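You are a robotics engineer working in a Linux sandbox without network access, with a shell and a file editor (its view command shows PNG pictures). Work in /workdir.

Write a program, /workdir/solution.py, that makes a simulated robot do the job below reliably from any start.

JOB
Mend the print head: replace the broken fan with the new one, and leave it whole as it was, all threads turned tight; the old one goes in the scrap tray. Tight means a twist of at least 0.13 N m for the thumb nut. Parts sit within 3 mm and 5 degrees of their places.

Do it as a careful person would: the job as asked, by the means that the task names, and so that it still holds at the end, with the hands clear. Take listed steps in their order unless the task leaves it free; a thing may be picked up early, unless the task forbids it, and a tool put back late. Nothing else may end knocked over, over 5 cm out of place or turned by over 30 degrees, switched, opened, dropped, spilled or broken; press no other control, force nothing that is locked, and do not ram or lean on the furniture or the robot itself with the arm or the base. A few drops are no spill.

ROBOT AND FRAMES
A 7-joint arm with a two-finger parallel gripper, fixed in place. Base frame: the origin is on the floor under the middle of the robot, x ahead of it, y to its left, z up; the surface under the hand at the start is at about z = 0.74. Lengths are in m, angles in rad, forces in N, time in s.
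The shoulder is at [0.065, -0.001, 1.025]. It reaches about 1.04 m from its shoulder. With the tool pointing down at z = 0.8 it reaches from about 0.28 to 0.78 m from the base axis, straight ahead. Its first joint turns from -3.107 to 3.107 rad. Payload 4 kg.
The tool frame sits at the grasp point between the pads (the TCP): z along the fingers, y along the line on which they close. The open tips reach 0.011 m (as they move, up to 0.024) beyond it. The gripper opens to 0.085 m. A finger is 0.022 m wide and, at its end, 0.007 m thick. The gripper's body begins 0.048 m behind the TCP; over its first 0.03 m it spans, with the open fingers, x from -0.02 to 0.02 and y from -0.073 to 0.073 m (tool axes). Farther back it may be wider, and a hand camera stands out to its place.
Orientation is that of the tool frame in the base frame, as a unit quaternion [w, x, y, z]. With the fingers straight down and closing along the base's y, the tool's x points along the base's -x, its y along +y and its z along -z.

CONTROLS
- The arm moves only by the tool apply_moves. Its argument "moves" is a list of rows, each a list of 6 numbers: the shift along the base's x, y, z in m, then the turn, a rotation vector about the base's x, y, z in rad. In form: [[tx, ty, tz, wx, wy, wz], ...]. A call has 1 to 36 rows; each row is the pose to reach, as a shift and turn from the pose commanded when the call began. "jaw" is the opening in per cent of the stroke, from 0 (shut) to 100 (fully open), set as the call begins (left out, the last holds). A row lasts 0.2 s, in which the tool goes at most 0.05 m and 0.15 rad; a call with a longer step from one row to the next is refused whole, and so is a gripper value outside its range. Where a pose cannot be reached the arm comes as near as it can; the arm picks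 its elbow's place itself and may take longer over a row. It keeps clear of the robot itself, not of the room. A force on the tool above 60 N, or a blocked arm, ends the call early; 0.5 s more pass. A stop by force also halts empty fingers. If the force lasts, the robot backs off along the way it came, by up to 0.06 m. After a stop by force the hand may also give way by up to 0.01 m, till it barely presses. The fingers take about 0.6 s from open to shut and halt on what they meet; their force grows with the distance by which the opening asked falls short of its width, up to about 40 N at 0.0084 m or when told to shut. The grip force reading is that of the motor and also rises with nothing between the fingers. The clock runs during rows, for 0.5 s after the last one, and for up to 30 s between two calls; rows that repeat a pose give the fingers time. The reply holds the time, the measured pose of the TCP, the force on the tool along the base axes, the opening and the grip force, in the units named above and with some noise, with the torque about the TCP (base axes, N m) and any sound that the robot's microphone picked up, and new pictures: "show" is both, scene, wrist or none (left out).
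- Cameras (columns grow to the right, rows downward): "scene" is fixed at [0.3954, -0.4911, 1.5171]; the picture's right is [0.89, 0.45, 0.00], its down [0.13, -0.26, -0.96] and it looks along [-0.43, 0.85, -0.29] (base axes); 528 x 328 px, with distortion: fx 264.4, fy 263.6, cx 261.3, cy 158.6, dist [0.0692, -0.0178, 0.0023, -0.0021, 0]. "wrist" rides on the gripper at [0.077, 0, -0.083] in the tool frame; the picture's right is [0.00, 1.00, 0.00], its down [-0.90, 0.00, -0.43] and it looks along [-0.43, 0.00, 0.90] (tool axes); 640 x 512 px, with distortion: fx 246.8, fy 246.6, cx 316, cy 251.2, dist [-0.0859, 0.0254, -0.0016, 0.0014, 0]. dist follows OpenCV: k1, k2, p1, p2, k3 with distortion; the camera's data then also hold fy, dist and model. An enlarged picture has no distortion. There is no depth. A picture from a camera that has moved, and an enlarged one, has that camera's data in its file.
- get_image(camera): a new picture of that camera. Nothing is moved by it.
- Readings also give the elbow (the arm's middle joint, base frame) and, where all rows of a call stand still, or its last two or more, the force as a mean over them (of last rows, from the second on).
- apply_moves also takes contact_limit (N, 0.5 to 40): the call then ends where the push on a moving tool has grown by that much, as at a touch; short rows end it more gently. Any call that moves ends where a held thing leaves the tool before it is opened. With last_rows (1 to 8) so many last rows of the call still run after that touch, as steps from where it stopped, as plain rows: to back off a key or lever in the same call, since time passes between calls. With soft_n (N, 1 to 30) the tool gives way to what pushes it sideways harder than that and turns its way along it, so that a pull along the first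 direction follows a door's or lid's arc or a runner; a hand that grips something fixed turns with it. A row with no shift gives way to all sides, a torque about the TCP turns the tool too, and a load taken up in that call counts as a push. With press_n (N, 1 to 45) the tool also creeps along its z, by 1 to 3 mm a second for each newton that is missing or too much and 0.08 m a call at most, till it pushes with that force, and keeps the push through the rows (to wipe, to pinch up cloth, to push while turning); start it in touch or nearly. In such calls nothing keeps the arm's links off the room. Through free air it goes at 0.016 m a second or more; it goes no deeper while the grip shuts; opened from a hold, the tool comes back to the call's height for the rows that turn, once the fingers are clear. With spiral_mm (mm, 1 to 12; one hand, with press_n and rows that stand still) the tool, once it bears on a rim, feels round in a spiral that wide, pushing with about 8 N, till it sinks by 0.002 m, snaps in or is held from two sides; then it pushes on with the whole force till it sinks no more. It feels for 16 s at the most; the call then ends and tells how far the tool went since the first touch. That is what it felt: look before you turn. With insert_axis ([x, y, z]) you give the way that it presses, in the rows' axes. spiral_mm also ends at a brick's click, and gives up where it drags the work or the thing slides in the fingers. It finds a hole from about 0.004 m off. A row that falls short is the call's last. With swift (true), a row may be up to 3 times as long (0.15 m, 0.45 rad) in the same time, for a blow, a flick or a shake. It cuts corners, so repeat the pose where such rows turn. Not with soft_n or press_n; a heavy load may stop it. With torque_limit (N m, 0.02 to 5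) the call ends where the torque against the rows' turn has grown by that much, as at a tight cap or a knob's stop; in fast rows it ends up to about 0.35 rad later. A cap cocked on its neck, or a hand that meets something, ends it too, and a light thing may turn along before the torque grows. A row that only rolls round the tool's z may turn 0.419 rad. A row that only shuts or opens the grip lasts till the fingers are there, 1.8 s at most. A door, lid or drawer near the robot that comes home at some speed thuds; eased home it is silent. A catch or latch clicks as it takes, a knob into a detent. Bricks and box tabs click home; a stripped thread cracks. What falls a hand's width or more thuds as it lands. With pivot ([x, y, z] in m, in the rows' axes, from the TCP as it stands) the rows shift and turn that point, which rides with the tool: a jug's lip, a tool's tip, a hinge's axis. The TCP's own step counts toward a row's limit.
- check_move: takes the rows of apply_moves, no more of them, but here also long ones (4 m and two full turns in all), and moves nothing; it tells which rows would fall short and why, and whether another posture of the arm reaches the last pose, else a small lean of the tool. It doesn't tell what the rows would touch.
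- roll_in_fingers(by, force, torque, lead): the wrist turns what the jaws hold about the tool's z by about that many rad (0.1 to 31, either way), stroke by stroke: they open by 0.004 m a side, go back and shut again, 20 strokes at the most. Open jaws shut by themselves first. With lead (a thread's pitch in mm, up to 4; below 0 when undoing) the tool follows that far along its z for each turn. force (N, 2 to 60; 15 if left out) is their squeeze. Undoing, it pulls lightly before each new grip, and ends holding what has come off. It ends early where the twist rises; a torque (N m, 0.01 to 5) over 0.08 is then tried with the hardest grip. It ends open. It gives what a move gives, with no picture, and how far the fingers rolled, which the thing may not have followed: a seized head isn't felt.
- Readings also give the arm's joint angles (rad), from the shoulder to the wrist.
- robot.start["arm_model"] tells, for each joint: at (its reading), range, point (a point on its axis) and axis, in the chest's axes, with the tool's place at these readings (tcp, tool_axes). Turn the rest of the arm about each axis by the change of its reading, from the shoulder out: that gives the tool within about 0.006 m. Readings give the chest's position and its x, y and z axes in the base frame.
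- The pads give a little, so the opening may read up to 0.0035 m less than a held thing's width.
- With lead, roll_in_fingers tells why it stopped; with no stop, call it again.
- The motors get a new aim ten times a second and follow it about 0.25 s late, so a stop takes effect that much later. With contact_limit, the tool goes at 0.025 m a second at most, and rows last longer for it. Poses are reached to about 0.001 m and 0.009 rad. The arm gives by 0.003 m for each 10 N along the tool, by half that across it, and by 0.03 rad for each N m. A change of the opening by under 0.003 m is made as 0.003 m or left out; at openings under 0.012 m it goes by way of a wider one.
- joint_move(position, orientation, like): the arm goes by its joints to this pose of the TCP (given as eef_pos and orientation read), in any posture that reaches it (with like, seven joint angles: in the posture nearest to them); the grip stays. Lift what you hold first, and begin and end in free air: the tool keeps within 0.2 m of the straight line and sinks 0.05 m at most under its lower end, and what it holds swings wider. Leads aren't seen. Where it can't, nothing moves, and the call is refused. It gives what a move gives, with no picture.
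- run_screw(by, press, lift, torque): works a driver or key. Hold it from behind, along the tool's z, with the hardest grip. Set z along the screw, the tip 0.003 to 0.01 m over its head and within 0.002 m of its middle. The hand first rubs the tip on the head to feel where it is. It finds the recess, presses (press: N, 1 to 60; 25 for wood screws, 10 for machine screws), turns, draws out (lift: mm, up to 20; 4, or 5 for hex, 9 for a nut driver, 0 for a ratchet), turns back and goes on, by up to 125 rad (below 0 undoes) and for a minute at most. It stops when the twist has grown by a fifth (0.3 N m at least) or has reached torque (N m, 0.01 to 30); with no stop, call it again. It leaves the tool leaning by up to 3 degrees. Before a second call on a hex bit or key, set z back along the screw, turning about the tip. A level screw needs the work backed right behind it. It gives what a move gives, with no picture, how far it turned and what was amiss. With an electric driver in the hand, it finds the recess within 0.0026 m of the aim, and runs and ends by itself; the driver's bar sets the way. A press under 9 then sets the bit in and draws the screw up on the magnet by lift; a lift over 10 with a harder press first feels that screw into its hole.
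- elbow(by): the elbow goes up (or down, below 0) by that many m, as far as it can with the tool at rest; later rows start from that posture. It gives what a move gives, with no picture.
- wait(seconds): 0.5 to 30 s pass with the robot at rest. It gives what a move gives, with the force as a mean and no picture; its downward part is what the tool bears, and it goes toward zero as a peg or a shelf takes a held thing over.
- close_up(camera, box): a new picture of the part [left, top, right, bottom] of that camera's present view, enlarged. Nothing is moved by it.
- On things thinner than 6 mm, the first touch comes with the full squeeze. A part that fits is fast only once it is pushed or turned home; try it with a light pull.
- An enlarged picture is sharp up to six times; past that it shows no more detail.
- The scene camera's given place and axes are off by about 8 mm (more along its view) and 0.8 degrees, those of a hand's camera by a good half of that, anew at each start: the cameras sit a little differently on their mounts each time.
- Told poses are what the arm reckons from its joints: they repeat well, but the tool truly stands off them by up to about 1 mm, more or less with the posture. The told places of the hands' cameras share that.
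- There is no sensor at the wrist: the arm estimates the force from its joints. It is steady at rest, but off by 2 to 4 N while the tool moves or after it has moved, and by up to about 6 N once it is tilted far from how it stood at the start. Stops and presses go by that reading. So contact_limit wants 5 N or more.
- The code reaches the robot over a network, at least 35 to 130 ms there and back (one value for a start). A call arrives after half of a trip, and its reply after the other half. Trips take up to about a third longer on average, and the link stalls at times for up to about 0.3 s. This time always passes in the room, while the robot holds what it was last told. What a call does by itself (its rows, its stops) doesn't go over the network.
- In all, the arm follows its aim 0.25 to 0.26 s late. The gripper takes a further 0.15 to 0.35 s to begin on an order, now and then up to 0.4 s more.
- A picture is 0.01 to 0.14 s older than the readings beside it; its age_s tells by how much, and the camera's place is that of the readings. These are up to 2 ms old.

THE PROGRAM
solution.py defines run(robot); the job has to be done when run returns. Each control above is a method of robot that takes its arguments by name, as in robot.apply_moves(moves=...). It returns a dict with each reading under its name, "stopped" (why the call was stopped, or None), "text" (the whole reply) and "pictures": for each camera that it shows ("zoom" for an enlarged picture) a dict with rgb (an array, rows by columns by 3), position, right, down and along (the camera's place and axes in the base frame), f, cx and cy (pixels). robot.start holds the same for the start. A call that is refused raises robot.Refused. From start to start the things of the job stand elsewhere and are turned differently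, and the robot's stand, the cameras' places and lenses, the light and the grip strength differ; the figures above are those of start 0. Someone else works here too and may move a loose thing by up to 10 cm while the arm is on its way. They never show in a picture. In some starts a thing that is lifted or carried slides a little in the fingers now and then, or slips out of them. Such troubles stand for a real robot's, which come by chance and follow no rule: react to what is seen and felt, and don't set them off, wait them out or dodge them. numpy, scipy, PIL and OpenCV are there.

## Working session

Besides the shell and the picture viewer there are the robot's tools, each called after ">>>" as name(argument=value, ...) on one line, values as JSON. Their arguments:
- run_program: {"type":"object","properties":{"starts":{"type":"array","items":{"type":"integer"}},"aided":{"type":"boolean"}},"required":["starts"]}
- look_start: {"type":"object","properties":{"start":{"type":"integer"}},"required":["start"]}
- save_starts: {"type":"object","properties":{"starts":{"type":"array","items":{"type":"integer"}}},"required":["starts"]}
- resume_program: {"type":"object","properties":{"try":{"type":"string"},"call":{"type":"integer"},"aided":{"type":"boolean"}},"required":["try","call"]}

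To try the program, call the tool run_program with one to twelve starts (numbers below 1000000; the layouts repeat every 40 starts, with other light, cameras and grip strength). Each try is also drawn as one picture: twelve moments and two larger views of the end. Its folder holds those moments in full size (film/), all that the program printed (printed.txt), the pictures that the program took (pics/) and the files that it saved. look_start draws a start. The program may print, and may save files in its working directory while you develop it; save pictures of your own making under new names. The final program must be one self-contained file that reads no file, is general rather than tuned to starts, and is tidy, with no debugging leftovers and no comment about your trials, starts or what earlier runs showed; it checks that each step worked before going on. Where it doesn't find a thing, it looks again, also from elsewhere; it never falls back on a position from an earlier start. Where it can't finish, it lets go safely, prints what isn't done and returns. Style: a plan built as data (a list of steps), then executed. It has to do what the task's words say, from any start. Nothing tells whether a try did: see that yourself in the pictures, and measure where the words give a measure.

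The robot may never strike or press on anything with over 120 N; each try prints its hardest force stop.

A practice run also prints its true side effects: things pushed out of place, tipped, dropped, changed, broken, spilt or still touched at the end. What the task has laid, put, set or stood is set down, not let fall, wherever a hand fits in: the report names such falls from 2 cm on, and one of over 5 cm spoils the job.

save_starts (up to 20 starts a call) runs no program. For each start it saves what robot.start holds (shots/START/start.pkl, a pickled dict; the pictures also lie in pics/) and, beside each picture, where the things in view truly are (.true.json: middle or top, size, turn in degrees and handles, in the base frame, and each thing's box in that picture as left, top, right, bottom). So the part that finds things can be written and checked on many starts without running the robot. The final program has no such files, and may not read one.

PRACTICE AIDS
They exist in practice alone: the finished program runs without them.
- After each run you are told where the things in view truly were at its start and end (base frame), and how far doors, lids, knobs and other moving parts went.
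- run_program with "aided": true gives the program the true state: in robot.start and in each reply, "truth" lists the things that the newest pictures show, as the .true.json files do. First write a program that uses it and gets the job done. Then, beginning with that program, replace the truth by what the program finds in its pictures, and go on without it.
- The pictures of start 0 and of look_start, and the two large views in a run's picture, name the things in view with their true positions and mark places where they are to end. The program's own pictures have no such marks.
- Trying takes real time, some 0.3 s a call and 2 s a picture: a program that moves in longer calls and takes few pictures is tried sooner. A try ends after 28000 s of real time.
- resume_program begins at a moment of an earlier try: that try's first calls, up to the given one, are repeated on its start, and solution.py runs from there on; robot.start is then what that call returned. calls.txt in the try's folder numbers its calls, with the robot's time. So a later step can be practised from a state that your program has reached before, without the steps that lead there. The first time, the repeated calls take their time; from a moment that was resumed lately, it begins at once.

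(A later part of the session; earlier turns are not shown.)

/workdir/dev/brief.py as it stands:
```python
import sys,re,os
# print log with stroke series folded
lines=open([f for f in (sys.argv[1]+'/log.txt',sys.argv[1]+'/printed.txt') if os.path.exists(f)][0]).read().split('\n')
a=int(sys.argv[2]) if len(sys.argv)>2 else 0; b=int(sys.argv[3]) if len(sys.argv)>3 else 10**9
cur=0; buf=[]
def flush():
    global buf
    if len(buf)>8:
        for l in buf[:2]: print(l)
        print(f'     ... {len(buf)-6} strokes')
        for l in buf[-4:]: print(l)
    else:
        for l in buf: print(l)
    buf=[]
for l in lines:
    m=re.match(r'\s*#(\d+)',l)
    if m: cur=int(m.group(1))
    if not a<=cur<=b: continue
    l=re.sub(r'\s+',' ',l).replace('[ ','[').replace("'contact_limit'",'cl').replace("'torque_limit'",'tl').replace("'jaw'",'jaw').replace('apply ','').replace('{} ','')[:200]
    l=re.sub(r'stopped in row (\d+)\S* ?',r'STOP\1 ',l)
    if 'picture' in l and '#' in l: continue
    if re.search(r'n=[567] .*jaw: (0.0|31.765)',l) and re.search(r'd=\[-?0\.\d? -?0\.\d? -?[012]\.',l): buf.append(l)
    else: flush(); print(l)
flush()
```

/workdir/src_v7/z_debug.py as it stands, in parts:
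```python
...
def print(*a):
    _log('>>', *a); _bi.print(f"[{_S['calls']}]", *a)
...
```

```bash
cd /workdir; sed -n 560,880p src/c_job.py
```

```text
                    if cost < least:
                        best, least = hand, cost
        if best is None:
            raise Failure(f"the place for the {part.name} is out of reach")
        return best

    def lower(self, hand, height):
        """Lowers the hand from a height over a pose until it bears. Returns how high it stayed."""
        if not self.arm.feel(-UP * (height + 4 * MM), 6, step=0.003):
            self.arm.feel(-UP * 5 * MM, 6, step=0.002)
        self.check_hold()
        return self.arm.hand.p[2] - hand.p[2]

    def set_down(self, point):
        self.measure_grip()
        hand = self.putting(point)
        self.travel(hand.raised(0.02))
        stayed = self.lower(hand, 0.02)
        if stayed > 0.013:
            self.shunned.append(hand)
            raise Trouble(f"something is in the way of the {self.held.name}")
        # The squeeze is eased first: a part that has ridden up between the pads slides down them.
        self.arm.jaw(self.arm.width)
        pose = hand * self.grip
        self.let_go(pose.raised(point[2] - self.held.bottom(pose)))

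    def park(self):
        """Sets the held part down on a bare place of the mat."""
        part = self.held
        for _ in range(3):
            point = self.free_spot(part, 0.032 if self.well_held() else 0.06,
                                   self.arm.shoulder, self.arm.span - 0.03)
            self.travel(self.putting(point).raised(0.055))
            view = self.eye.wide(self.load())
            patch = flat_grid(part.shape.radius + 0.01, 3 * MM)
            patch = point + patch[apart(patch, 0) < patch.max()]
            if (view.sees(patch) & ~self.bench.shows_mat(view, patch)).mean() < 0.06:
                break
            self.map_bench()
        self.set_down(point)
        if not part.missing:
            self.confirm(part)

    def over_studs(self, part, height, yaw):
        """Lowers the held part toward a height on the studs until it bears on something.

        Returns how high over that it stayed.
        """
        seat = self.seat(part)
        drop = STUD_TOP + 6 * MM - height
        pose = Pose.of(*seat.p[:2], self.head.p[2] + height, yaw + self.grip.yaw)
        if part.shape.symmetry:
            pose = Pose.of(*pose.p, nearest(seat.yaw, pose.yaw, QUARTER))
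        self.travel((pose * self.grip.inverse()).raised(drop + 8 * MM))
        if not self.measure_grip() or not self.well_held():
            self.park()
            raise Trouble(f"the {part.name} has shifted in the fingers")
        hand = pose * self.grip.inverse()
        self.arm.settle(hand.raised(drop))
        return hand, self.lower(hand, drop)

    # ---- the threads

    def around(self, nut, yaw, lift):
        """The hand's state with the fingers round a nut that is so far up its stud."""
        pose = Pose.of(*self.seat(nut).raised(lift).p, yaw)
        return self.arm.state(self.gripping(pose, nut.holds[0]))

    def stroke_yaws(self):
        """The ends of the stroke in which the fingers clear the guard's knob."""
        middle = self.work_yaw(QUARTER / 2)
        return middle - STROKE / 2, middle + STROKE / 2

    def stroke(self, nut, yaw, lifts, shut, pull=0.0):
        """Shuts or opens the jaws, then turns the hand about a stud to a yaw."""
        yaws = np.linspace(self.arm.aim[3], yaw, 7)
        states = [self.around(nut, *row) for row in zip(yaws, np.linspace(*lifts, 7))]
        if np.linalg.norm((self.arm.aim - states[0])[:3]) < 0.3 * MM:
            del states[0]
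        if pull:
            states.append(states[-1] + [0, 0, pull, 0, 0, 0])
        self.arm.move([self.arm.aim, *states], 0 if shut else NUT_OPENING)

    def engage(self, nut, yaw):
        """Puts the open fingers round a nut that was just measured on its stud."""
        lift = max(self.lift(nut), 0.0)
        hand = pose_at(self.around(nut, yaw, lift))
        self.travel(hand.raised(0.02), NUT_OPENING)
        self.straddle(nut, hand)
        return lift

    def unscrew(self, nut):
        """Turns a nut off its stud, with a light pull after each stroke, and lifts it."""
        low, high = self.stroke_yaws()
        lift = self.engage(nut, low)
        for count in range(40):
            height = self.arm.hand.p[2]
            lifts = lift, max(lift, min(lift + STROKE_LEAD, 5.4 * MM))
            self.stroke(nut, high, lifts, shut=True, pull=2 * MM)
            lift = lifts[1]
            loose = self.arm.hand.p[2] - height > 1.3 * MM or (lift > 5.3 * MM and count % 3 == 0)
            if loose and not self.arm.feel(UP * 0.012, 12):
                self.held, self.hold = nut, nut.holds[0]
                self.grip = self.gripping(Pose.of(), self.hold).inverse()
                self.check_hold()
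                return
            self.stroke(nut, low, (lift, lift), shut=False)
        raise Trouble(f"the {nut.name} does not come off")

    def start_thread(self, nut):
        """Sets the held nut on its stud so that the thread holds it."""
        _, stayed = self.over_studs(nut, THREAD_START, self.stroke_yaws()[1])
        if stayed > 0.8 * MM or nut.balks:
            self.arm.feel_for_hole()
        start, stud = pose_at(self.arm.aim), self.seat(nut).p
        turns = [start.turned(-UP * angle, stud) for angle in np.linspace(0, STROKE, 12)]
        self.arm.move([self.arm.state(pose.raised(-0.8 * MM)) for pose in turns])
        self.check_hold()
        if apart(start(self.grip.p), stud) > 4 * MM or not self.arm.tug():
            nut.balks += 1
            raise Trouble(f"the {nut.name} does not catch the thread")
        self.let_go(self.seat(nut).raised(THREAD_START - nut.seat.p[2]))

    def run_down(self, nut):
        """Turns a nut down its stud until it is about to meet the guard."""
        low, high = self.stroke_yaws()
        lift = self.engage(nut, high)
        for _ in range(int(min(lift, 5 * MM) / STROKE_LEAD)):
            self.stroke(nut, low, (lift, lift - STROKE_LEAD), shut=True)
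            lift -= STROKE_LEAD
            self.stroke(nut, high, (lift, lift), shut=False)
        self.arm.shift(UP * HOVER)
        nut.place(self.seat(nut).raised(lift))

    def wrench(self, nut):
        """One slow tightening stroke. Tells if the nut stood still all through it.

        The pads then ride over its ridges, which forces the jaws apart at even
        intervals and takes a twist well over the one asked for.
        """
        low, high = self.stroke_yaws()
        yaws, widths = np.linspace(high, low, 13), []
        self.arm.move([self.around(nut, high, 0)] * 2, 0)
        for yaw in yaws:
            self.arm.move([self.around(nut, yaw, 0)])
            if abs(self.arm.width - nut.holds[0].width) > 3 * MM:
                raise Trouble(f"the fingers missed the {nut.name}")
            widths.append(self.arm.width)
        self.stroke(nut, high, (0, 0), shut=False)
        waves = np.c_[np.ones(len(yaws)), np.cos(NUT_RIDGES * yaws), np.sin(NUT_RIDGES * yaws)]
        ripple = waves @ np.linalg.lstsq(waves, widths, rcond=None)[0]
        return np.ptp(ripple) > 0.5 * MM and np.std(widths - ripple) < 0.6 * np.std(ripple)


# ----------------------------------------------------------------- the job

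class Job(Handler):
    """The steps of the plan. Each goes on from whatever state the parts are in."""

    def get_ready(self):
        self.arm.unfold()

    def put_aside(self, name):
        part = self.parts[name]
        for _ in range(4):
            if self.held is not part:
                self.find(part)
                if not part.tumbled and part.pose.p[2] < self.head.p[2] + 2 * MM:
                    return
                self.pick_up(part)
            self.park()
        raise Trouble(f"the {part.name} does not come to lie flat")

    def scrap(self, name):
        fan, tray = self.parts[name], self.tray
        if self.held is not fan:
            self.find(fan)
        if not self.in_tray(fan):
            self.take(fan)
            for _ in range(4):
                self.find(tray)
                self.travel(self.putting(tray.pose([0, 0, 4 * MM])).raised(0.075))
                if self.confirm(tray, 0.018):
                    self.set_down(tray.pose([0, 0, 4 * MM]))
                    break
        self.check_scrap(fan)

    def check_scrap(self, fan):
        self.look_at(self.tray.pose.p, 0.11, ahead=0)
        if not self.confirm(self.tray, 0.018):
            self.find(self.tray)
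        if self.held is fan or fan.missing or not self.confirm(fan) or not self.in_tray(fan):
            raise Trouble(f"the {fan.name} is not seen in the scrap tray")

    def mount(self, name):
        part = self.parts[name]
        if self.held is not part:
            self.find(part)
        if not self.seated(part):
            self.take(part)
            hand, stayed = self.over_studs(part, part.seat.p[2], self.work_yaw(part.turn))
            length = STUD_TOP - part.seat.p[2]
            if stayed > 0.6 * length:
                self.arm.feel_for_hole()
                stayed = self.lower(hand, self.arm.hand.p[2] - hand.p[2])
            if stayed > 0.6 * length:
                raise Trouble(f"the {part.name} does not go on the studs")
            self.let_go((hand * self.grip).upright())
        else:
            self.approach(part)
        if not self.confirm(part) or not self.seated(part):
            raise Trouble(f"the {part.name} does not sit flat on the head")

    def screw_on(self, name):
        nut = self.parts[name]
        if self.held is nut and nut.balks % 3 == 2:
            # A nut that keeps balking is set down and looked over: it may be the wrong way up.
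            self.park()
            nut.lose(nut.pose)
        if self.held is not nut:
            self.find(nut)
        if not self.on_studs(nut):
            self.take(nut)
            self.start_thread(nut)
        self.approach(nut)
        while self.on_studs(nut) and self.lift(nut) > 1.5 * MM:
            before = self.lift(nut)
            self.run_down(nut)
            self.approach(nut)
            if self.on_studs(nut) and self.lift(nut) > max(before - 1.5 * MM, 1.5 * MM):
                self.unscrew(nut)
        if not self.on_studs(nut):
            raise Trouble(f"the {nut.name} did not run down its stud")

    def tighten(self, name):
        nut = self.parts[name]
        self.screw_on(name)
        self.engage(nut, self.stroke_yaws()[1])
        if not any(self.wrench(nut) for _ in range(16)):
            raise Trouble(f"the {nut.name} does not get tight")
        self.arm.shift(UP * HOVER)

    def inspect(self, *names):
        self.look_at(self.seat(self.parts["guard"]).p, 0.07, self.work_yaw(-QUARTER / 2), ahead=0)
        for part in (self.parts[name] for name in names):
            if not self.confirm(part) or not self.seated(part):
                raise Failure(f"the {part.name} is not seen in its place")

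    def withdraw(self):
        self.look_at(self.head.p, 0.22, ahead=0.08)

    def recover(self):
        """Notes a lost part and draws the hand clear, leaving behind what sticks on the studs."""
        if self.held and self.arm.width < self.hold.width / 3:
            self.held.lose(self.arm.hand * self.grip)
            self.held = None
        elif not self.held and self.arm.reading["finger_force"] > 5:
            self.arm.jaw(self.arm.width + JAW_SLACK)
        if self.arm.feel(self.arm.hand.R[:, 2] * 0.02, 15) and self.held:
            pose = self.arm.hand * self.grip
            if apart(pose.p, self.seat(self.held).p) < 3 * MM:
                self.let_go(pose)

    def give_up(self):
        """Sets down what the hand holds and takes the hand away."""
        self.recover()
        if self.held:
            self.park()
        if self.head:
            self.withdraw()


Step = namedtuple("Step", "what action arguments")

PLAN = [
    Step("bring the arm into its working posture", Job.get_ready, ()),
    Step("find the print head", Job.find_head, ()),
    Step("measure the print head", Job.measure_head, ()),
    Step("find the scrap tray and the new fan", Job.survey, ("scrap tray", "new fan")),
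    Step("take off the front thumb nut", Job.put_aside, ("front nut",)),
    Step("take off the rear thumb nut", Job.put_aside, ("rear nut",)),
    Step("take off the fan guard", Job.put_aside, ("guard",)),
    Step("put the broken fan in the scrap tray", Job.scrap, ("broken fan",)),
    Step("put the new fan on the studs", Job.mount, ("new fan",)),
    Step("put the fan guard back", Job.mount, ("guard",)),
    Step("screw on the front thumb nut", Job.screw_on, ("front nut",)),
    Step("screw on the rear thumb nut", Job.screw_on, ("rear nut",)),
    Step("tighten the front thumb nut", Job.tighten, ("front nut",)),
    Step("tighten the rear thumb nut", Job.tighten, ("rear nut",)),
    Step("check that the broken fan is in the tray", Job.scrap, ("broken fan",)),
    Step("check the print head", Job.inspect, ("front nut", "rear nut")),
    Step("take the hand away", Job.withdraw, ()),
]
ATTEMPTS = 10


def perform(job, step):
    for attempt in range(ATTEMPTS):
        try:
            if attempt:
                job.recover()
            return step.action(job, *step.arguments)
        except (Trouble, job.robot.Refused) as trouble:
            print(f"{step.what}: {trouble}")
    raise Failure("every attempt failed")


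def run(robot):
    job = Job(robot)
    for index, step in enumerate(PLAN):
        try:
            perform(job, step)
        except Failure as failure:
            print(f"Stopped: {failure}.")
            print("Not done: " + "; ".join(left.what for left in PLAN[index:]) + ".")
            try:
                job.give_up()
            except (Trouble, Failure, robot.Refused) as trouble:
                print(f"The hand could not be cleared: {trouble}.")
            return
    print("The print head is mended.")
```

```bash
cd /workdir; grep -n "Bench" src/*.py; python3 dev/brief.py runs/035_start48 140 175 | cut -c1-200 | head -50; ls runs/047_start68 | head -30; sed -n 156,164p runs/047_start68/calls.txt | cut -c1-600
```

```text
src/b_arm.py:255:class Bench:
src/c_job.py:241:                    self.bench = Bench(self.head, [view, self.eye.wide()], self.arm.shoulder)
src/c_job.py:270:        self.bench = Bench(self.head, views, self.arm.shoulder)
 #140 326s n=8 d=[-0. 0. 2.2] {jaw: 0.0} -> [19.3 20.3 93. ] w=19.9 F=[-0.9, 4.0, -2.3] Tz=-0.11 j3=-0.2 j5=0.1 j6=0.9 j7=-0.1 
 #141 329s n=8 d=[0. -0. -2.] {jaw: np.float64(32.235)} -> [19.3 19.7 93.1] w=27.6 F=[-1.6, 0.5, 0.5] Tz=-0.13 j3=0.2 j5=-0.2 j6=0.9 j7=-1.2 
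 #142 332s n=8 d=[-0. 0. 2.2] {jaw: 0.0} -> [19.5 20.2 93.3] w=19.2 F=[-1.6, 3.0, -3.6] Tz=-0.13 j3=-0.2 j5=0.1 j6=0.9 j7=-0.1 
 #143 334s n=8 d=[0. -0. -2.] {jaw: np.float64(32.235)} -> [19.7 20.4 93.5] w=27.1 F=[-2.2, -0.2, 1.0] Tz=-0.07 j3=0.2 j5=-0.2 j6=0.9 j7=-1.2 
 #144 337s n=8 d=[-0. 0. 2.2] {jaw: 0.0} -> [19.4 20.2 93.5] w=19.2 F=[0.1, 3.1, -3.4] Tz=-0.21 j3=-0.2 j5=0.1 j6=0.9 j7=-0.1 
 #145 340s n=8 d=[0. -0. -2.] {jaw: np.float64(32.235)} -> [19.4 20.2 93.4] w=28.1 F=[-0.6, 0.0, 1.2] Tz=-0.11 j3=0.2 j5=-0.2 j6=0.9 j7=-1.2 
 #146 342s n=8 d=[-0. 0. 2.2] {jaw: 0.0} -> [19.5 20.6 93.4] w=19.7 F=[-1.3, 5.2, -2.8] Tz=0.03 j3=-0.2 j5=0.1 j6=0.9 j7=-0.1 
 #147 345s n=8 d=[0. -0. -2.] {jaw: np.float64(32.235)} -> [19.9 19.9 93.6] w=27.6 F=[-0.2, 0.3, 1.2] Tz=-0.12 j3=0.2 j5=-0.2 j6=0.9 j7=-1.2 
 #148 348s n=8 d=[-0. 0. 2.2] {jaw: 0.0} -> [19.4 20.2 94. ] w=19.9 F=[0.6, 3.3, -1.7] Tz=-0.04 j3=-0.2 j5=0.1 j6=0.9 j7=-0.1 
 #149 351s n=8 d=[0. -0. -2.] {jaw: np.float64(32.235)} -> [18.7 20. 93.4] w=27.6 F=[-1.3, 1.1, 2.7] Tz=-0.09 j3=0.2 j5=-0.2 j6=0.9 j7=-1.2 
 #150 353s n=8 d=[-0. 0. 2.2] {jaw: 0.0} -> [19.2 20.2 93.4] w=19.7 F=[-0.2, 4.1, -4.0] Tz=-0.17 j3=-0.2 j5=0.1 j6=0.9 j7=-0.1 
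 #151 356s n=8 d=[0. -0. -2.] {jaw: np.float64(32.235)} -> [19.6 20.5 94. ] w=27.6 F=[-1.1, -0.5, 2.8] Tz=-0.19 j3=0.2 j5=-0.2 j6=0.9 j7=-1.2 
 #152 359s n=8 d=[-0. 0. 2.2] {jaw: 0.0} -> [19.1 19.8 94. ] w=18.7 F=[-0.3, 2.3, -1.3] Tz=-0.1 j3=-0.2 j5=0.1 j6=0.9 j7=-0.1 
 #153 362s n=8 d=[0. -0. -2.] {jaw: np.float64(32.235)} -> [19.9 20.2 94. ] w=28.1 F=[-0.6, 0.7, 2.1] Tz=-0.12 j3=0.2 j5=-0.2 j6=0.9 j7=-1.2 
 #154 364s n=8 d=[-0. 0. 2.2] {jaw: 0.0} -> [19.4 20. 94.1] w=19.7 F=[-0.6, 1.1, -3.8] Tz=-0.07 j3=-0.2 j5=0.1 j6=0.9 j7=-0.1 
 #155 367s n=8 d=[0. -0. -2.] {jaw: np.float64(32.235)} -> [19.6 20. 94.4] w=27.1 F=[0.7, -1.0, 1.0] Tz=-0.13 j3=0.2 j5=-0.2 j6=0.9 j7=-1.2 
 #156 370s n=8 d=[-0. 0. 2.2] {jaw: 0.0} -> [19.3 19.7 94.5] w=19.9 F=[-1.3, 0.6, -0.5] Tz=-0.09 j3=-0.2 j5=0.1 j6=0.9 j7=-0.1 
 #157 372s n=8 d=[0. -0. -2.] {jaw: np.float64(32.235)} -> [20.3 20.1 94.1] w=27.6 F=[-2.0, 3.0, 0.2] Tz=-0.12 j3=0.2 j5=-0.2 j6=0.9 j7=-1.2 
 #158 375s n=8 d=[-0. 0. 2.2] {jaw: 0.0} -> [19.4 20.2 94.1] w=19.9 F=[-0.1, 2.3, -2.8] Tz=-0.05 j3=-0.2 j5=0.1 j6=0.9 j7=-0.1 
 #159 378s n=8 d=[0. -0. -2.] {jaw: np.float64(32.235)} -> [20. 19.7 94. ] w=27.6 F=[-0.5, 0.2, 0.3] Tz=-0.02 j3=0.2 j5=-0.2 j6=0.9 j7=-1.2 
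 #160 381s n=8 d=[-0. 0. 2.2] {jaw: 0.0} -> [19.8 20.2 97.2] w=19.7 F=[-1.3, -0.4, 0.8] Tz=-0.05 j3=-0.2 j5=0.1 j6=0.9 j7=-0.1 
 #161 382s n=4 d=[0. 0. 12.] {cl: 12} -> [20.3 19.9 108.4] w=19.7 F=[-1.7, 1.4, 1.0] Tz=-0.22 j3=-0.2 j5=0.1 j6=0.9 j7=-0.1 
 putting rear nut at [-120. -56. -0.] yaw-easy=-1.08 pitch=-0.00 part tilt=0.00
 #162 385s n=9 d=[-152.5 45.9 -27. ] -> [-119.7 -56. 81.5] w=19.7 F=[-0.6, 1.2, 1.5] Tz=-0.03 j3=0.1 j5=-0.1 j6=0.7 j7=-1.0 
 fit v020 NUT share=0.97 [-119.9 -56.3 55.1] yaw=-141.6 tilt=0.7 in hand [0.4 0.1 -26.4] tilt=0.9 (was [0. 0. -25.9])
 fit v020 NUT share=0.97 [-119.9 -56.3 55.2] yaw=-141.5 tilt=0.7 in hand [0.4 0.1 -26.3] tilt=0.9 (was [0. 0. -25.9])
 fit v020 NUT share=0.97 [-120.3 -56.7 54.3] yaw=-141.8 tilt=0.5 in hand [1. 0.2 -27.2] tilt=0.7 (was [0. 0. -25.9])
 putting rear nut at [-120. -56. -0.] yaw-easy=-1.08 pitch=0.01 part tilt=0.01
 #165 386s n=3 d=[0. 0.1 -34.7] -> [-120.3 -56. 47. ] w=0.0 F=[-2.0, 0.0, 2.4] Tz=-0.02 j3=0.1 j5=-0.1 j6=0.6 j7=-1.0 STOP3 the held thing left the tool; the commande 
>> take off the rear thumb nut: STOP3 the held thing left the tool; the commanded pose is now the measured one
 #166 388s n=6 d=[-0.3 0. 20. ] {cl: 15} -> [-120.8 -55.7 67.5] w=0.0 F=[-0.7, 0.3, 0.8] Tz=-0.12 j3=0.1 j5=-0.0 j6=0.7 j7=-1.0 
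 #167 391s n=11 d=[-22.7 -32.9 152.9] {jaw: 100.0} -> [-113.5 -95.3 220.3] w=85.2 F=[-1.7, 1.2, 3.2] Tz=-0.22 j3=-0.2 j5=0.1 j6=1.1 j7=-0.1 
 glimpse v022 NUT at [-154. -81.7 7.4] share=0.95 merit=34 [-152.5 -81. 0. ] yaw=46.2 tilt=3.6
 glimpse v023 NUT at [-206.4 -88.9 22. ] share=0.53 merit=7 [-214. -82.2 25.5] yaw=-61.9 tilt=107.6
 glimpse v024 NUT at [-187.5 -100.7 22. ] share=0.48 merit=7 [-187.7 -108.4 24.1] yaw=75.4 tilt=97.2
 glimpse v025 NUT at [-206.4 -92.4 22. ] share=0.60 merit=10 [-200.4 -91.2 17.1] yaw=58.9 tilt=55.8
 glimpse v026 NUT at [-194.6 -100.7 22. ] share=0.66 merit=10 [-204.5 -99.3 21.5] yaw=45.2 tilt=103.6
 glimpse v027 NUT at [-403.9 1.3 16.1] share=0.40 merit=5 [-402.2 -3.8 12. ] yaw=32.1 tilt=62.8
 glimpse v028 NUT at [-302.6 26.4 22. ] share=0.00 merit=0 [-310.7 30.9 24.9] yaw=158.7 tilt=112.5
calls.txt
film
film.png
g020.pkl
g021.pkl
g022.pkl
g023.pkl
g024.pkl
g025.pkl
g026.pkl
g027.pkl
g035.pkl
g036.pkl
g037.pkl
g038.pkl
g039.pkl
g040.pkl
g041.pkl
g047.pkl
g048.pkl
g049.pkl
g050.pkl
g051.pkl
g052.pkl
g053.pkl
g061.pkl
g062.pkl
g063.pkl
g064.pkl
g065.pkl
156 383.1 s apply_moves
157 386.1 s apply_moves
158 388.9 s apply_moves
159 391.5 s apply_moves
160 394.3 s apply_moves
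161 395.7 s apply_moves
162 397.7 s apply_moves
163 399.3 s apply_moves
164 399.4 s get_image
```

```bash
cd /workdir; grep -n "#15[6-9]\|#16[01]" runs/047_start68/log.txt | cut -c1-700; sed -n 1,305p src/b_arm.py
```

```text
188:  #156 383s apply n=8 d=[-0.1 -0.   2.2] {'jaw': 0.0} -> [21.  19.4 94.2] w=19.5 F=[-0.4, -3.2, -4.9] Tz=-0.05 j3=-0.2 j5=0.1 j6=0.9 j7=-0.1  
189:  #157 386s apply n=8 d=[ 0.1  0.  -2. ] {'jaw': np.float64(32.235)} -> [20.  20.4 94.5] w=27.5 F=[-0.7, -1.0, 0.5] Tz=-0.04 j3=0.2 j5=-0.2 j6=0.9 j7=-1.2  
190:  #158 389s apply n=8 d=[-0.1 -0.   2.2] {'jaw': 0.0} -> [20.7 19.8 95.6] w=19.2 F=[-1.0, -1.8, -1.2] Tz=-0.09 j3=-0.2 j5=0.1 j6=0.9 j7=-0.1  
191:  #159 392s apply n=8 d=[ 0.1  0.  -2. ] {'jaw': np.float64(32.235)} -> [20.  20.6 93.9] w=27.2 F=[-0.7, -0.3, -0.7] Tz=0.04 j3=0.2 j5=-0.2 j6=0.9 j7=-1.2  
192:  #160 394s apply n=8 d=[-0.1 -0.   2.2] {'jaw': 0.0} -> [20.4 20.1 96.7] w=0.0 F=[-1.4, -0.8, -0.9] Tz=0.07 j3=-0.2 j5=0.1 j6=0.9 j7=-0.1  
193:  #161 396s apply n=4 d=[ 0.  0. 12.] {'contact_limit': 12} -> [ 20.5  20.4 108.6] w=0.0 F=[-1.0, -0.8, -0.6] Tz=-0.08 j3=-0.2 j5=0.1 j6=0.9 j7=-0.1  


# ------------------------------------------------------------------ motion

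HOVER = 48 * MM


def pose_at(state):
    """The pose of a state: x, y, z, a yaw, and then a lean about the base's x and y."""
    return Pose(state[:3], rotation([*state[4:], 0]) @ rotation(UP * state[3]))


class Arm:
    """Moves the hand through states and keeps track of the commanded one."""

    def __init__(self, robot):
        self.robot = robot
        self.model = {name: np.array(value) for name, value in robot.start["arm_model"].items()}
        self.chest = robot.start["chest position"]
        shoulder, elbow, wrist = self.model["point"][[1, 3, 5]]
        self.shoulder = shoulder + self.chest
        self.links = np.linalg.norm([elbow - shoulder, wrist - elbow], axis=1)
        self.span = self.links.sum() - 0.02
        self.length = np.linalg.norm(self.model["tcp"] - wrist)
        self.adopt(robot.start)

    @property
    def hand(self):
        w, x, y, z = self.reading["orientation"]
        tool = Rotation.from_quat([x, y, z, w]).as_matrix()
        return Pose(self.reading["eef_pos"], tool * [-1, 1, -1])

    @property
    def width(self):
        return self.reading["grip_width"]

    @property
    def joints(self):
        return self.reading["joint angles"]

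    def adopt(self, reading):
        """Takes the measured pose of a reading for the commanded one."""
        self.reading = reading
        hand = self.hand
        self.aim = self.state(hand, self.easy_yaw(hand.p) + self.joints[6])

    def easy_yaw(self, point):
        """The hand's yaw at which the last joint is in the middle of its range."""
        x, y, _ = point - self.shoulder
        return np.arctan2(y, x) - np.pi

    def state(self, pose, yaw_near=None):
        lean = np.cross(UP, pose.R[:, 2]) / np.sinc(pose.tilt / np.pi)
        yaw_near = self.easy_yaw(pose.p) if yaw_near is None else yaw_near
        return np.r_[pose.p, nearest(pose.turned(-lean, pose.p).yaw, yaw_near), lean[:2]]

    def posture(self, pose):
        """For a pose with the elbow up: the arm's stretch; whether the wrist is well off its
        stops and off the straight position, in which it would flip; the last joint's angle."""
        wrist = pose(UP * self.length)
        (upper, fore), stretch = self.links, np.linalg.norm(wrist - self.shoulder)
        sag = np.arccos(min((fore ** 2 + stretch ** 2 - upper ** 2) / (2 * fore * stretch), 1))
        slope = np.arccos((self.shoulder - wrist)[2] / stretch)
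        R = Pose.of(yaw=self.easy_yaw(wrist), pitch=slope - sag).R.T @ pose.R
        supple = abs(np.arctan2(R[1, 2], -R[0, 2])) < 2.0 and np.cos(2.0) < R[2, 2] < np.cos(0.22)
        return stretch, supple, np.arctan2(-R[2, 1], R[2, 0])

    def reaches(self, pose):
        """Whether the hand gets to a pose and can back off from it."""
        for place in (pose, pose.backed(HOVER)):
            stretch, supple, twist = self.posture(place)
            turn = self.state(place)[3] - self.easy_yaw(place.p)
            if not (0.34 < stretch < self.span and supple
                    and abs(nearest(twist, turn)) < 2.6 and abs(turn) < 2.9):
                return False
        return True

    def eased(self, state):
        """A state with no more of its lean than the wrist can follow."""
        for share in np.linspace(1, 0, 21):
            result = np.r_[state[:4], state[4:] * share]
            if self.posture(pose_at(result))[1]:
                break
        return result

    def leaned(self, pose, pivot):
        """The pose, leaned about a point toward the robot as far as the arm's reach needs."""
        axis = np.cross(pose.p - self.shoulder, UP)
        for angle in np.arange(0, 0.8, 0.02):
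            result = pose.turned(axis / np.linalg.norm(axis) * angle, pivot)
            if self.posture(result)[0] < self.span:
                return result
        raise Trouble("a place is out of reach")

    def send(self, states, opening=None, **options):
        """Runs one row for each state. Returns why the call was stopped, or None."""
        origin = pose_at(self.aim)
        rows = []
        for pose in map(pose_at, states):
            turn = Rotation.from_matrix(pose.R @ origin.R.T).as_rotvec()
            rows.append(np.r_[pose.p - origin.p, turn].round(6).tolist())
        if opening is not None:
            options["jaw"] = min(100.0, opening / 0.085 * 100)
        self.reading = self.robot.apply_moves(moves=rows, **options)
        self.aim = np.array(states[-1])
        if self.reading["stopped"]:
            self.adopt(self.reading)
        return self.reading["stopped"]

    def move(self, states, opening=None, **options):
        """Runs rows that nothing should hinder. Returns how far off the last the hand is."""
        stopped = self.send(states, opening, **options)
        error = self.state(self.hand, self.aim[3]) - self.aim
        if stopped or np.linalg.norm(error[:3]) > 8 * MM or abs(error[3:]).max() > 0.08:
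            self.adopt(self.reading)
            raise Trouble(stopped or "the arm fell short")
        return error

    def fly(self, waypoints, step=0.04, **options):
        """Goes through free air from state to state, then trims the commanded one."""
        states, last = [], self.aim
        for goal in waypoints:
            change = goal - last
            turn = abs(change[3]) + np.linalg.norm(change[4:])
            rows = max(np.linalg.norm(change[:3]) / step, turn / 0.14)
            if rows > 1e-3:
                states += list(np.linspace(last, goal, int(np.ceil(rows)) + 1)[1:])
                last = goal
        states.append(last)
        calls = int(np.ceil(max(len(states) / 36, np.ptp(states, axis=0)[3:].sum() / 2.4)))
        for part in np.array_split(states, calls):
            error = self.move(part, **options)
        self.aim = self.aim + error * (0.8 if np.linalg.norm(error[:3]) > 1.2 * MM else 0.4)

    def shift(self, vector):
        self.fly([self.aim + np.r_[vector, 0, 0, 0]], step=0.015)

    def settle(self, pose):
        """Goes to a nearby pose as exactly as the joints allow."""
        for _ in range(4):
            self.fly([self.state(pose, self.aim[3])], step=0.005, contact_limit=12)
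            if apart(self.hand.p, pose.p) < 0.4 * MM and abs(self.hand.p[2] - pose.p[2]) < 0.8 * MM:
                break

    def feel(self, shift, force, step=0.004):
        """Moves slowly until the shift is made or something resists. Tells if it did."""
        start, length = self.aim, np.linalg.norm(shift)
        way = np.r_[shift, 0, 0, 0] / length
        states = np.linspace(start, start + way * length, int(np.ceil(length / step)) + 1)
        stopped = self.send([*states[1:], states[-1]], contact_limit=force) or ""
        if "left the tool" in stopped:
            raise Trouble(stopped)
        gone = (self.hand.p - start[:3]) @ way[:3]
        lagging = not stopped and gone < length - 2.5 * MM
        if lagging:
            stopped = self.send([start + way * gone], contact_limit=force) or ""
        if "row's line" in stopped:
            self.aim = start + way * gone
        return lagging or bool(stopped)

    def jaw(self, opening):
        self.send([self.aim] * 2, opening)

    def tug(self):
        """Pulls a little at what the fingers grip. Tells if it stayed where it was."""
        start, height = self.aim, self.hand.p[2]
        self.move([np.r_[start[:2], height + 2.2 * MM, start[3:]]] * 2)
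        risen = self.hand.p[2] - height
        self.move([start])
        return risen < 0.8 * MM

    def feel_for_hole(self):
        self.adopt(self.robot.apply_moves(moves=[[0] * 6] * 3, press_n=6, spiral_mm=3))

    def keep_elbow_up(self):
        if abs(self.joints[2]) > 0.45:
            self.adopt(self.robot.elbow(by=0.4))

    def swing(self, joints):
        """Goes by the joints to a nearby posture."""
        model = self.model
        tool = Pose(model["tcp"], model["tool_axes"].T)
        for k in reversed(range(len(joints))):
            tool = tool.turned(model["axis"][k] * (joints[k] - model["at"][k]), model["point"][k])
        x, y, z, w = Rotation.from_matrix(tool.R).as_quat().tolist()
        self.adopt(self.robot.joint_move(position=(tool.p + self.chest).tolist(),
                                         orientation=[w, x, y, z], like=joints.tolist()))

    def ready_bearing(self):
        """The bearing nearest to the hand's at which the arm is clear of the mast at its left."""
        return min(self.easy_yaw(self.hand.p) + np.pi, 1.0)

    def unfold(self):
        """Brings the arm, which has to be in free air, into its working posture."""
        ready = np.array([self.ready_bearing(), 0.3, 0, 1.4, 0, 1.4, 0])
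        for hops in (1, 15):
            with suppress(self.robot.Refused):
                for joints in np.linspace(self.joints, ready, hops + 1)[1:]:
                    self.swing(joints)
            if abs(self.joints - ready).max() < 0.3:
                return
        raise Trouble("the arm does not get into its working posture")

    def unflip(self):
        """If the wrist has flipped over, turns it back in free air."""
        if self.joints[5] < 0:
            above = np.r_[self.shoulder[:2], BENCH_HEIGHT + 0.33]
            free = above + 0.45 * direction(self.ready_bearing())
            self.fly([self.aim + [0, 0, 0.1, 0, 0, 0]])
            self.fly([np.r_[free, self.aim[3] - self.joints[6] / 2, 0, 0]])
            self.unfold()


class Eye:
    """The wrist camera with the correction of its mount."""

    def __init__(self, robot, arm):
        self.robot, self.arm = robot, arm
        self.mount = np.zeros(6)
        self.first = View(robot.start["pictures"]["wrist"], self.mount, [])
        self.first_hand = arm.hand

    def view(self, picture, blockers):
        hand = (self.arm.hand, hand_boxes(self.arm.width))
        return View(picture, self.mount, [hand, *blockers])

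    def wide(self, blockers=()):
        return self.view(self.robot.get_image(camera="wrist")["pictures"]["wrist"], blockers)

    def zoom(self, point, radius, blockers=()):
        """An enlarged picture of what lies within a radius of a point."""
        as_at_first = self.first_hand(self.arm.hand.local(point))
        size = self.first.size
        half = size / 2 * np.clip(2.2 * radius * self.first.scale(as_at_first) / size[1], 0.17, 1)
        middle = np.clip(self.first.project(as_at_first), half, size - half)
        box = [int(edge) for edge in np.r_[middle - half, middle + half]]
        return self.view(self.robot.close_up(camera="wrist", box=box)["pictures"]["zoom"], blockers)

    def calibrate(self, sightings, head):
        """Fits the mount and the head's pose to pairs (told camera, head as the camera saw it)."""
        marks = np.array([[20, 20, 70], [-20, -20, 70], [0, 0, 20]]) * MM
        level = Pose.of(*head.p[:2], BENCH_HEIGHT, head.yaw)
        doubts = np.array([6, 6, 6, 12, 12, 12, 50, 50, 2, 2, 2, 100])

        def misses(x):
            truth = level.nudged(x[6:] * MM)(marks)
            return np.array([(told.nudged(x[:6] * MM) * seen)(marks) - truth
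                             for told, seen in sightings]).ravel() / MM

        x = least_squares(lambda x: np.r_[misses(x) / 0.4, x / doubts], np.zeros(12)).x
        self.mount = x[:6] * MM
        return level.nudged(x[6:] * MM), abs(misses(x)).max() * MM


class Bench:
    """A plan of the bench round the head, made from wide pictures.

    Its layers tell how far a place is from anything but bare mat (room), from the mat's
    rim (inland), and from what may stand beside or behind the mat (headway).
    """

    CELL = 0.004

    def __init__(self, head, views, shoulder):
        self.head = head
        self.axis = spread(0.7, self.CELL)
        local = grid(self.axis, self.axis)
        self.points = head(local)
        off_board = np.max(abs(local - HEAD.centre)[:, :2] - [0.075, 0.083], axis=1)
        border = (off_board > 0.02) & (off_board < 0.05)
        self.mat = np.median(np.vstack([
            view.colours(view.project(self.points[border & view.sees(self.points)]))
            for view in views]), axis=0)
        bare = np.any([self.shows_mat(view, self.points) & view.sees(self.points)
                       for view in views], axis=0)
        square = (len(self.axis), -1)
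        labels, _ = ndimage.label(ndimage.median_filter(bare.reshape(square), 3))
        counts = np.bincount(labels.ravel()[border], minlength=2)
        self.bare = labels == counts[1:].argmax() + 1
        land = ndimage.binary_fill_holes(self.bare | (off_board < 0.03).reshape(square))
        toward_robot = head.local(shoulder)[:2] / apart(shoulder, head.p)
        airy = np.any([ndimage.shift(land, k * toward_robot, order=0) for k in range(0, 100, 4)], 0)
        self.room, self.inland, self.headway = (self.depth(m) for m in (self.bare, land, airy))

    def depth(self, region):
        """How far each cell lies inside a region; negative outside it."""
        return (ndimage.distance_transform_edt(region)
                - ndimage.distance_transform_edt(~region)) * self.CELL

    def shows_mat(self, view, points):
        change = view.colours(view.project(points)) - self.mat
        brightness = change.mean(1)
        hue = np.linalg.norm(change - brightness[:, None], axis=1)
        return (hue < 0.13) & (brightness > -0.7) & (brightness < 0.6)

    def read(self, layer, points):
        cells = np.round((self.head.local(points)[..., :2] - self.axis[0]) / self.CELL)
        i, j = np.clip(cells, 0, len(self.axis) - 1).astype(int).T
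        return layer[i, j]

    def halves(self):
        """The middles of the two halves of the bare mat, the one with the head first."""
        points = self.points[self.bare.ravel()]
        order = np.argsort(apart(points, self.head.p))
        return [np.median(half, axis=0) for half in np.array_split(points[order], 2)]
```

```bash
cd /workdir; cp solution.py /tmp/solution_debug.py; cat > solution.py <<'EOF'
import numpy as np
from PIL import Image
def run(robot):
    s = robot.start
    print({k: s[k] for k in ("eef_pos", "grip_width", "ft_force")}, s["text"][-300:])
    for k in range(2):
        r = robot.get_image(camera="wrist")
        for t in r.get("truth", []):
            print(k, t)
        z = robot.close_up(camera="wrist", box=[236, 250, 396, 378])
        Image.fromarray(z["pictures"]["zoom"]["rgb"]).save(f"probe{k}.png")
        r = robot.wait(seconds=1)
        print(r["eef_pos"], r["grip_width"], r["ft_force"], r["text"][-200:])
EOF
```

```text
(no output)
```

>>> resume_program(try="047_start68", call=158, aided=true)

```text
start 68: the program ran to its end; ended at 393 s after 6 calls; force stops 0; side effects: ph nut2 is still touched; picture: runs/048_start68/film.png
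truly, at the start (base frame, m): new fan middle [0.108, 0.536, 0.747], turned -159.0 degrees; fan guard middle [0.445, 0.318, 0.807], turned -45.0 degrees; thumb nut middle [0.417, 0.318, 0.809], turned -45.0 degrees; thumb nut middle [0.474, 0.318, 0.809], turned -45.0 degrees; broken fan middle [0.445, 0.318, 0.791], turned -45.0 degrees; scrap tray top [0.275, 0.517, 0.744], turned 19.0 degrees; scrap tray middle [0.275, 0.517, 0.754], turned 19.0 degrees
truly, at the end (base frame, m): new fan middle [0.108, 0.536, 0.747], turned -159.0 degrees; fan guard middle [0.445, 0.318, 0.807], turned -45.0 degrees; thumb nut middle [0.359, 0.404, 0.746], turned 105.0 degrees; thumb nut middle [0.474, 0.319, 0.815], turned 38.0 degrees; broken fan middle [0.445, 0.318, 0.791], turned -45.0 degrees; scrap tray top [0.275, 0.517, 0.744], turned 19.0 degrees; scrap tray middle [0.275, 0.517, 0.754], turned 19.0 degrees; print head leaflet middle [0.534, 0.622, 0.873], turned -51.0 degrees; yellow plug middle [0.859, 0.347, 0.746], turned -48.0 degrees; yellow plug middle [0.89, 0.378, 0.746], turned -22.0 degrees
], 'size': [0.116, 0.096], 'yaw': 19.0}
0 {'name': 'scrap tray', 'centre': [0.275, 0.517, 0.754], 'size': [0.13, 0.11, 0.028], 'yaw': 19.0, 'tilt': 0, 'foot_top_z': [0.74, 0.768]}
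0 {'name': 'print head leaflet', 'centre': [0.534, 0.622, 0.873], 'size': [0.42, 0.193, 0.265], 'yaw': -51.0, 'tilt': 0, 'foot_top_z': [0.74, 1.005]}
0 {'name': 'yellow plug', 'centre': [0.859, 0.347, 0.746], 'size': [0.012, 0.014, 0.044], 'yaw': -48.0, 'tilt': 90, 'foot_top_z': [0.74, 0.752]}
0 {'name': 'yellow plug', 'centre': [0.89, 0.378, 0.746], 'size': [0.012, 0.014, 0.044], 'yaw': -22.0, 'tilt': 90, 'foot_top_z': [0.74, 0.752]}
[0.4728, 0.3183, 0.8358] 0.0192 [-1.2, -2.2, -1.5]  angles: [0.56, 0.726, -0.157, 1.527, 0.133, 0.901, -0.056]
elbow: [0.2988, 0.1431, 1.34]
chest position: [-0.0, -0.0002, 1.0246]
chest axes: [[1.0, 0.0, 0.0], [0.0, 1.0, 0.0001], [0.0, -0.0001, 1.0]]
1 {'name': 'new fan', 'centre': [0.108, 0.536, 0.747], 'size': [0.05, 0.05, 0.015], 'yaw': -159.0, 'tilt': 0, 'foot_top_z': [0.74, 0.755]}
1 {'name': 'fan guard', 'centre': [0.445, 0.318, 0.807], 'size': [0.051, 0.051, 0.016], 'yaw': -45.0, 'tilt': 0, 'foot_top_z': [0.799, 0.815]}
1 {'name': 'thumb nut', 'centre': [0.359, 0.404, 0.746], 'size': [0.02, 0.019, 0.013], 'yaw': 105.0, 'tilt': 0, 'foot_top_z': [0.74, 0.753]}
1 {'name': 'thumb nut', 'centre': [0.474, 0.319, 0.815], 'size': [0.02, 0.019, 0.013], 'yaw': 38.0, 'tilt': 0, 'foot_top_z': [0.809, 0.822]}
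1 {'name': 'broken fan', 'centre': [0.445, 0.318, 0.791], 'size': [0.05, 0.05, 0.015], 'yaw': -45.0, 'tilt': 0, 'foot_top_z': [0.784, 0.799]}
1 {'name': 'scrap tray', 'top': [0.275, 0.517, 0.744], 'size': [0.116, 0.096], 'yaw': 19.0}
1 {'name': 'scrap tray', 'centre': [0.275, 0.517, 0.754], 'size': [0.13, 0.11, 0.028], 'yaw': 19.0, 'tilt': 0, 'foot_top_z': [0.74, 0.768]}
1 {'name': 'print head leaflet', 'centre': [0.534, 0.622, 0.873], 'size': [0.42, 0.193, 0.265], 'yaw': -51.0, 'tilt': 0, 'foot_top_z': [0.74, 1.005]}
1 {'name': 'yellow plug', 'centre': [0.859, 0.347, 0.746], 'size': [0.012, 0.014, 0.044], 'yaw': -48.0, 'tilt': 90, 'foot_top_z': [0.74, 0.752]}
1 {'name': 'yellow plug', 'centre': [0.89, 0.378, 0.746], 'size': [0.012, 0.014, 0.044], 'yaw': -22.0, 'tilt': 90, 'foot_top_z': [0.74, 0.752]}
[0.4728, 0.3183, 0.8358] 0.0192 [-1.5, -2.3, -1.3]  angles: [0.56, 0.726, -0.157, 1.527, 0.133, 0.901, -0.056]
elbow: [0.2988, 0.1431, 1.34]
chest position: [-0.0, -0.0002, 1.0246]
chest axes: [[1.0, 0.0, 0.0], [0.0, 1.0, 0.0001], [0.0, -0.0001, 1.0]]
```

>>> resume_program(try="047_start68", call=159, aided=true)

```text
start 68: the program ran to its end; ended at 396 s after 6 calls; force stops 0; side effects: none; picture: runs/049_start68/film.png
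truly, at the start (base frame, m): new fan middle [0.108, 0.536, 0.747], turned -159.0 degrees; fan guard middle [0.445, 0.318, 0.807], turned -45.0 degrees; thumb nut middle [0.417, 0.318, 0.809], turned -45.0 degrees; thumb nut middle [0.474, 0.318, 0.809], turned -45.0 degrees; broken fan middle [0.445, 0.318, 0.791], turned -45.0 degrees; scrap tray top [0.275, 0.517, 0.744], turned 19.0 degrees; scrap tray middle [0.275, 0.517, 0.754], turned 19.0 degrees
truly, at the end (base frame, m): new fan middle [0.108, 0.536, 0.747], turned -159.0 degrees; fan guard middle [0.445, 0.318, 0.807], turned -45.0 degrees; thumb nut middle [0.359, 0.404, 0.746], turned 105.0 degrees; thumb nut middle [0.585, 0.211, 0.746], turned -67.0 degrees; broken fan middle [0.445, 0.318, 0.791], turned -45.0 degrees; scrap tray top [0.275, 0.517, 0.744], turned 19.0 degrees; scrap tray middle [0.275, 0.517, 0.754], turned 19.0 degrees; print head leaflet middle [0.534, 0.622, 0.873], turned -51.0 degrees; yellow plug middle [0.859, 0.347, 0.746], turned -48.0 degrees; yellow plug middle [0.89, 0.378, 0.746], turned -22.0 degrees
44], 'size': [0.116, 0.096], 'yaw': 19.0}
0 {'name': 'scrap tray', 'centre': [0.275, 0.517, 0.754], 'size': [0.13, 0.11, 0.028], 'yaw': 19.0, 'tilt': 0, 'foot_top_z': [0.74, 0.768]}
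0 {'name': 'print head leaflet', 'centre': [0.534, 0.622, 0.873], 'size': [0.42, 0.193, 0.265], 'yaw': -51.0, 'tilt': 0, 'foot_top_z': [0.74, 1.005]}
0 {'name': 'yellow plug', 'centre': [0.859, 0.347, 0.746], 'size': [0.012, 0.014, 0.044], 'yaw': -48.0, 'tilt': 90, 'foot_top_z': [0.74, 0.752]}
0 {'name': 'yellow plug', 'centre': [0.89, 0.378, 0.746], 'size': [0.012, 0.014, 0.044], 'yaw': -22.0, 'tilt': 90, 'foot_top_z': [0.74, 0.752]}
[0.4728, 0.3192, 0.8341] 0.0272 [-0.6, 0.1, -0.6] 
joint angles: [0.792, 0.724, 0.22, 1.534, -0.178, 0.904, -1.204]
elbow: [0.2598, 0.1951, 1.339]
chest position: [-0.0, -0.0001, 1.0246]
chest axes: [[1.0, 0.0, 0.0], [0.0, 1.0, 0.0], [0.0, 0.0, 1.0]]
1 {'name': 'new fan', 'centre': [0.108, 0.536, 0.747], 'size': [0.05, 0.05, 0.015], 'yaw': -159.0, 'tilt': 0, 'foot_top_z': [0.74, 0.755]}
1 {'name': 'fan guard', 'centre': [0.445, 0.318, 0.807], 'size': [0.051, 0.051, 0.016], 'yaw': -45.0, 'tilt': 0, 'foot_top_z': [0.799, 0.815]}
1 {'name': 'thumb nut', 'centre': [0.359, 0.404, 0.746], 'size': [0.02, 0.019, 0.013], 'yaw': 105.0, 'tilt': 0, 'foot_top_z': [0.74, 0.753]}
1 {'name': 'thumb nut', 'centre': [0.585, 0.211, 0.746], 'size': [0.02, 0.019, 0.013], 'yaw': -67.0, 'tilt': 0, 'foot_top_z': [0.74, 0.753]}
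1 {'name': 'broken fan', 'centre': [0.445, 0.318, 0.791], 'size': [0.05, 0.05, 0.015], 'yaw': -45.0, 'tilt': 0, 'foot_top_z': [0.784, 0.799]}
1 {'name': 'scrap tray', 'top': [0.275, 0.517, 0.744], 'size': [0.116, 0.096], 'yaw': 19.0}
1 {'name': 'scrap tray', 'centre': [0.275, 0.517, 0.754], 'size': [0.13, 0.11, 0.028], 'yaw': 19.0, 'tilt': 0, 'foot_top_z': [0.74, 0.768]}
1 {'name': 'print head leaflet', 'centre': [0.534, 0.622, 0.873], 'size': [0.42, 0.193, 0.265], 'yaw': -51.0, 'tilt': 0, 'foot_top_z': [0.74, 1.005]}
1 {'name': 'yellow plug', 'centre': [0.859, 0.347, 0.746], 'size': [0.012, 0.014, 0.044], 'yaw': -48.0, 'tilt': 90, 'foot_top_z': [0.74, 0.752]}
1 {'name': 'yellow plug', 'centre': [0.89, 0.378, 0.746], 'size': [0.012, 0.014, 0.044], 'yaw': -22.0, 'tilt': 90, 'foot_top_z': [0.74, 0.752]}
[0.4728, 0.3193, 0.8341] 0.0272 [-0.6, 0.2, -0.7] 
joint angles: [0.792, 0.724, 0.22, 1.534, -0.178, 0.904, -1.204]
elbow: [0.2598, 0.1951, 1.339]
chest position: [-0.0, -0.0001, 1.0246]
chest axes: [[1.0, 0.0, 0.0], [0.0, 1.0, 0.0], [0.0, 0.0, 1.0]]
```

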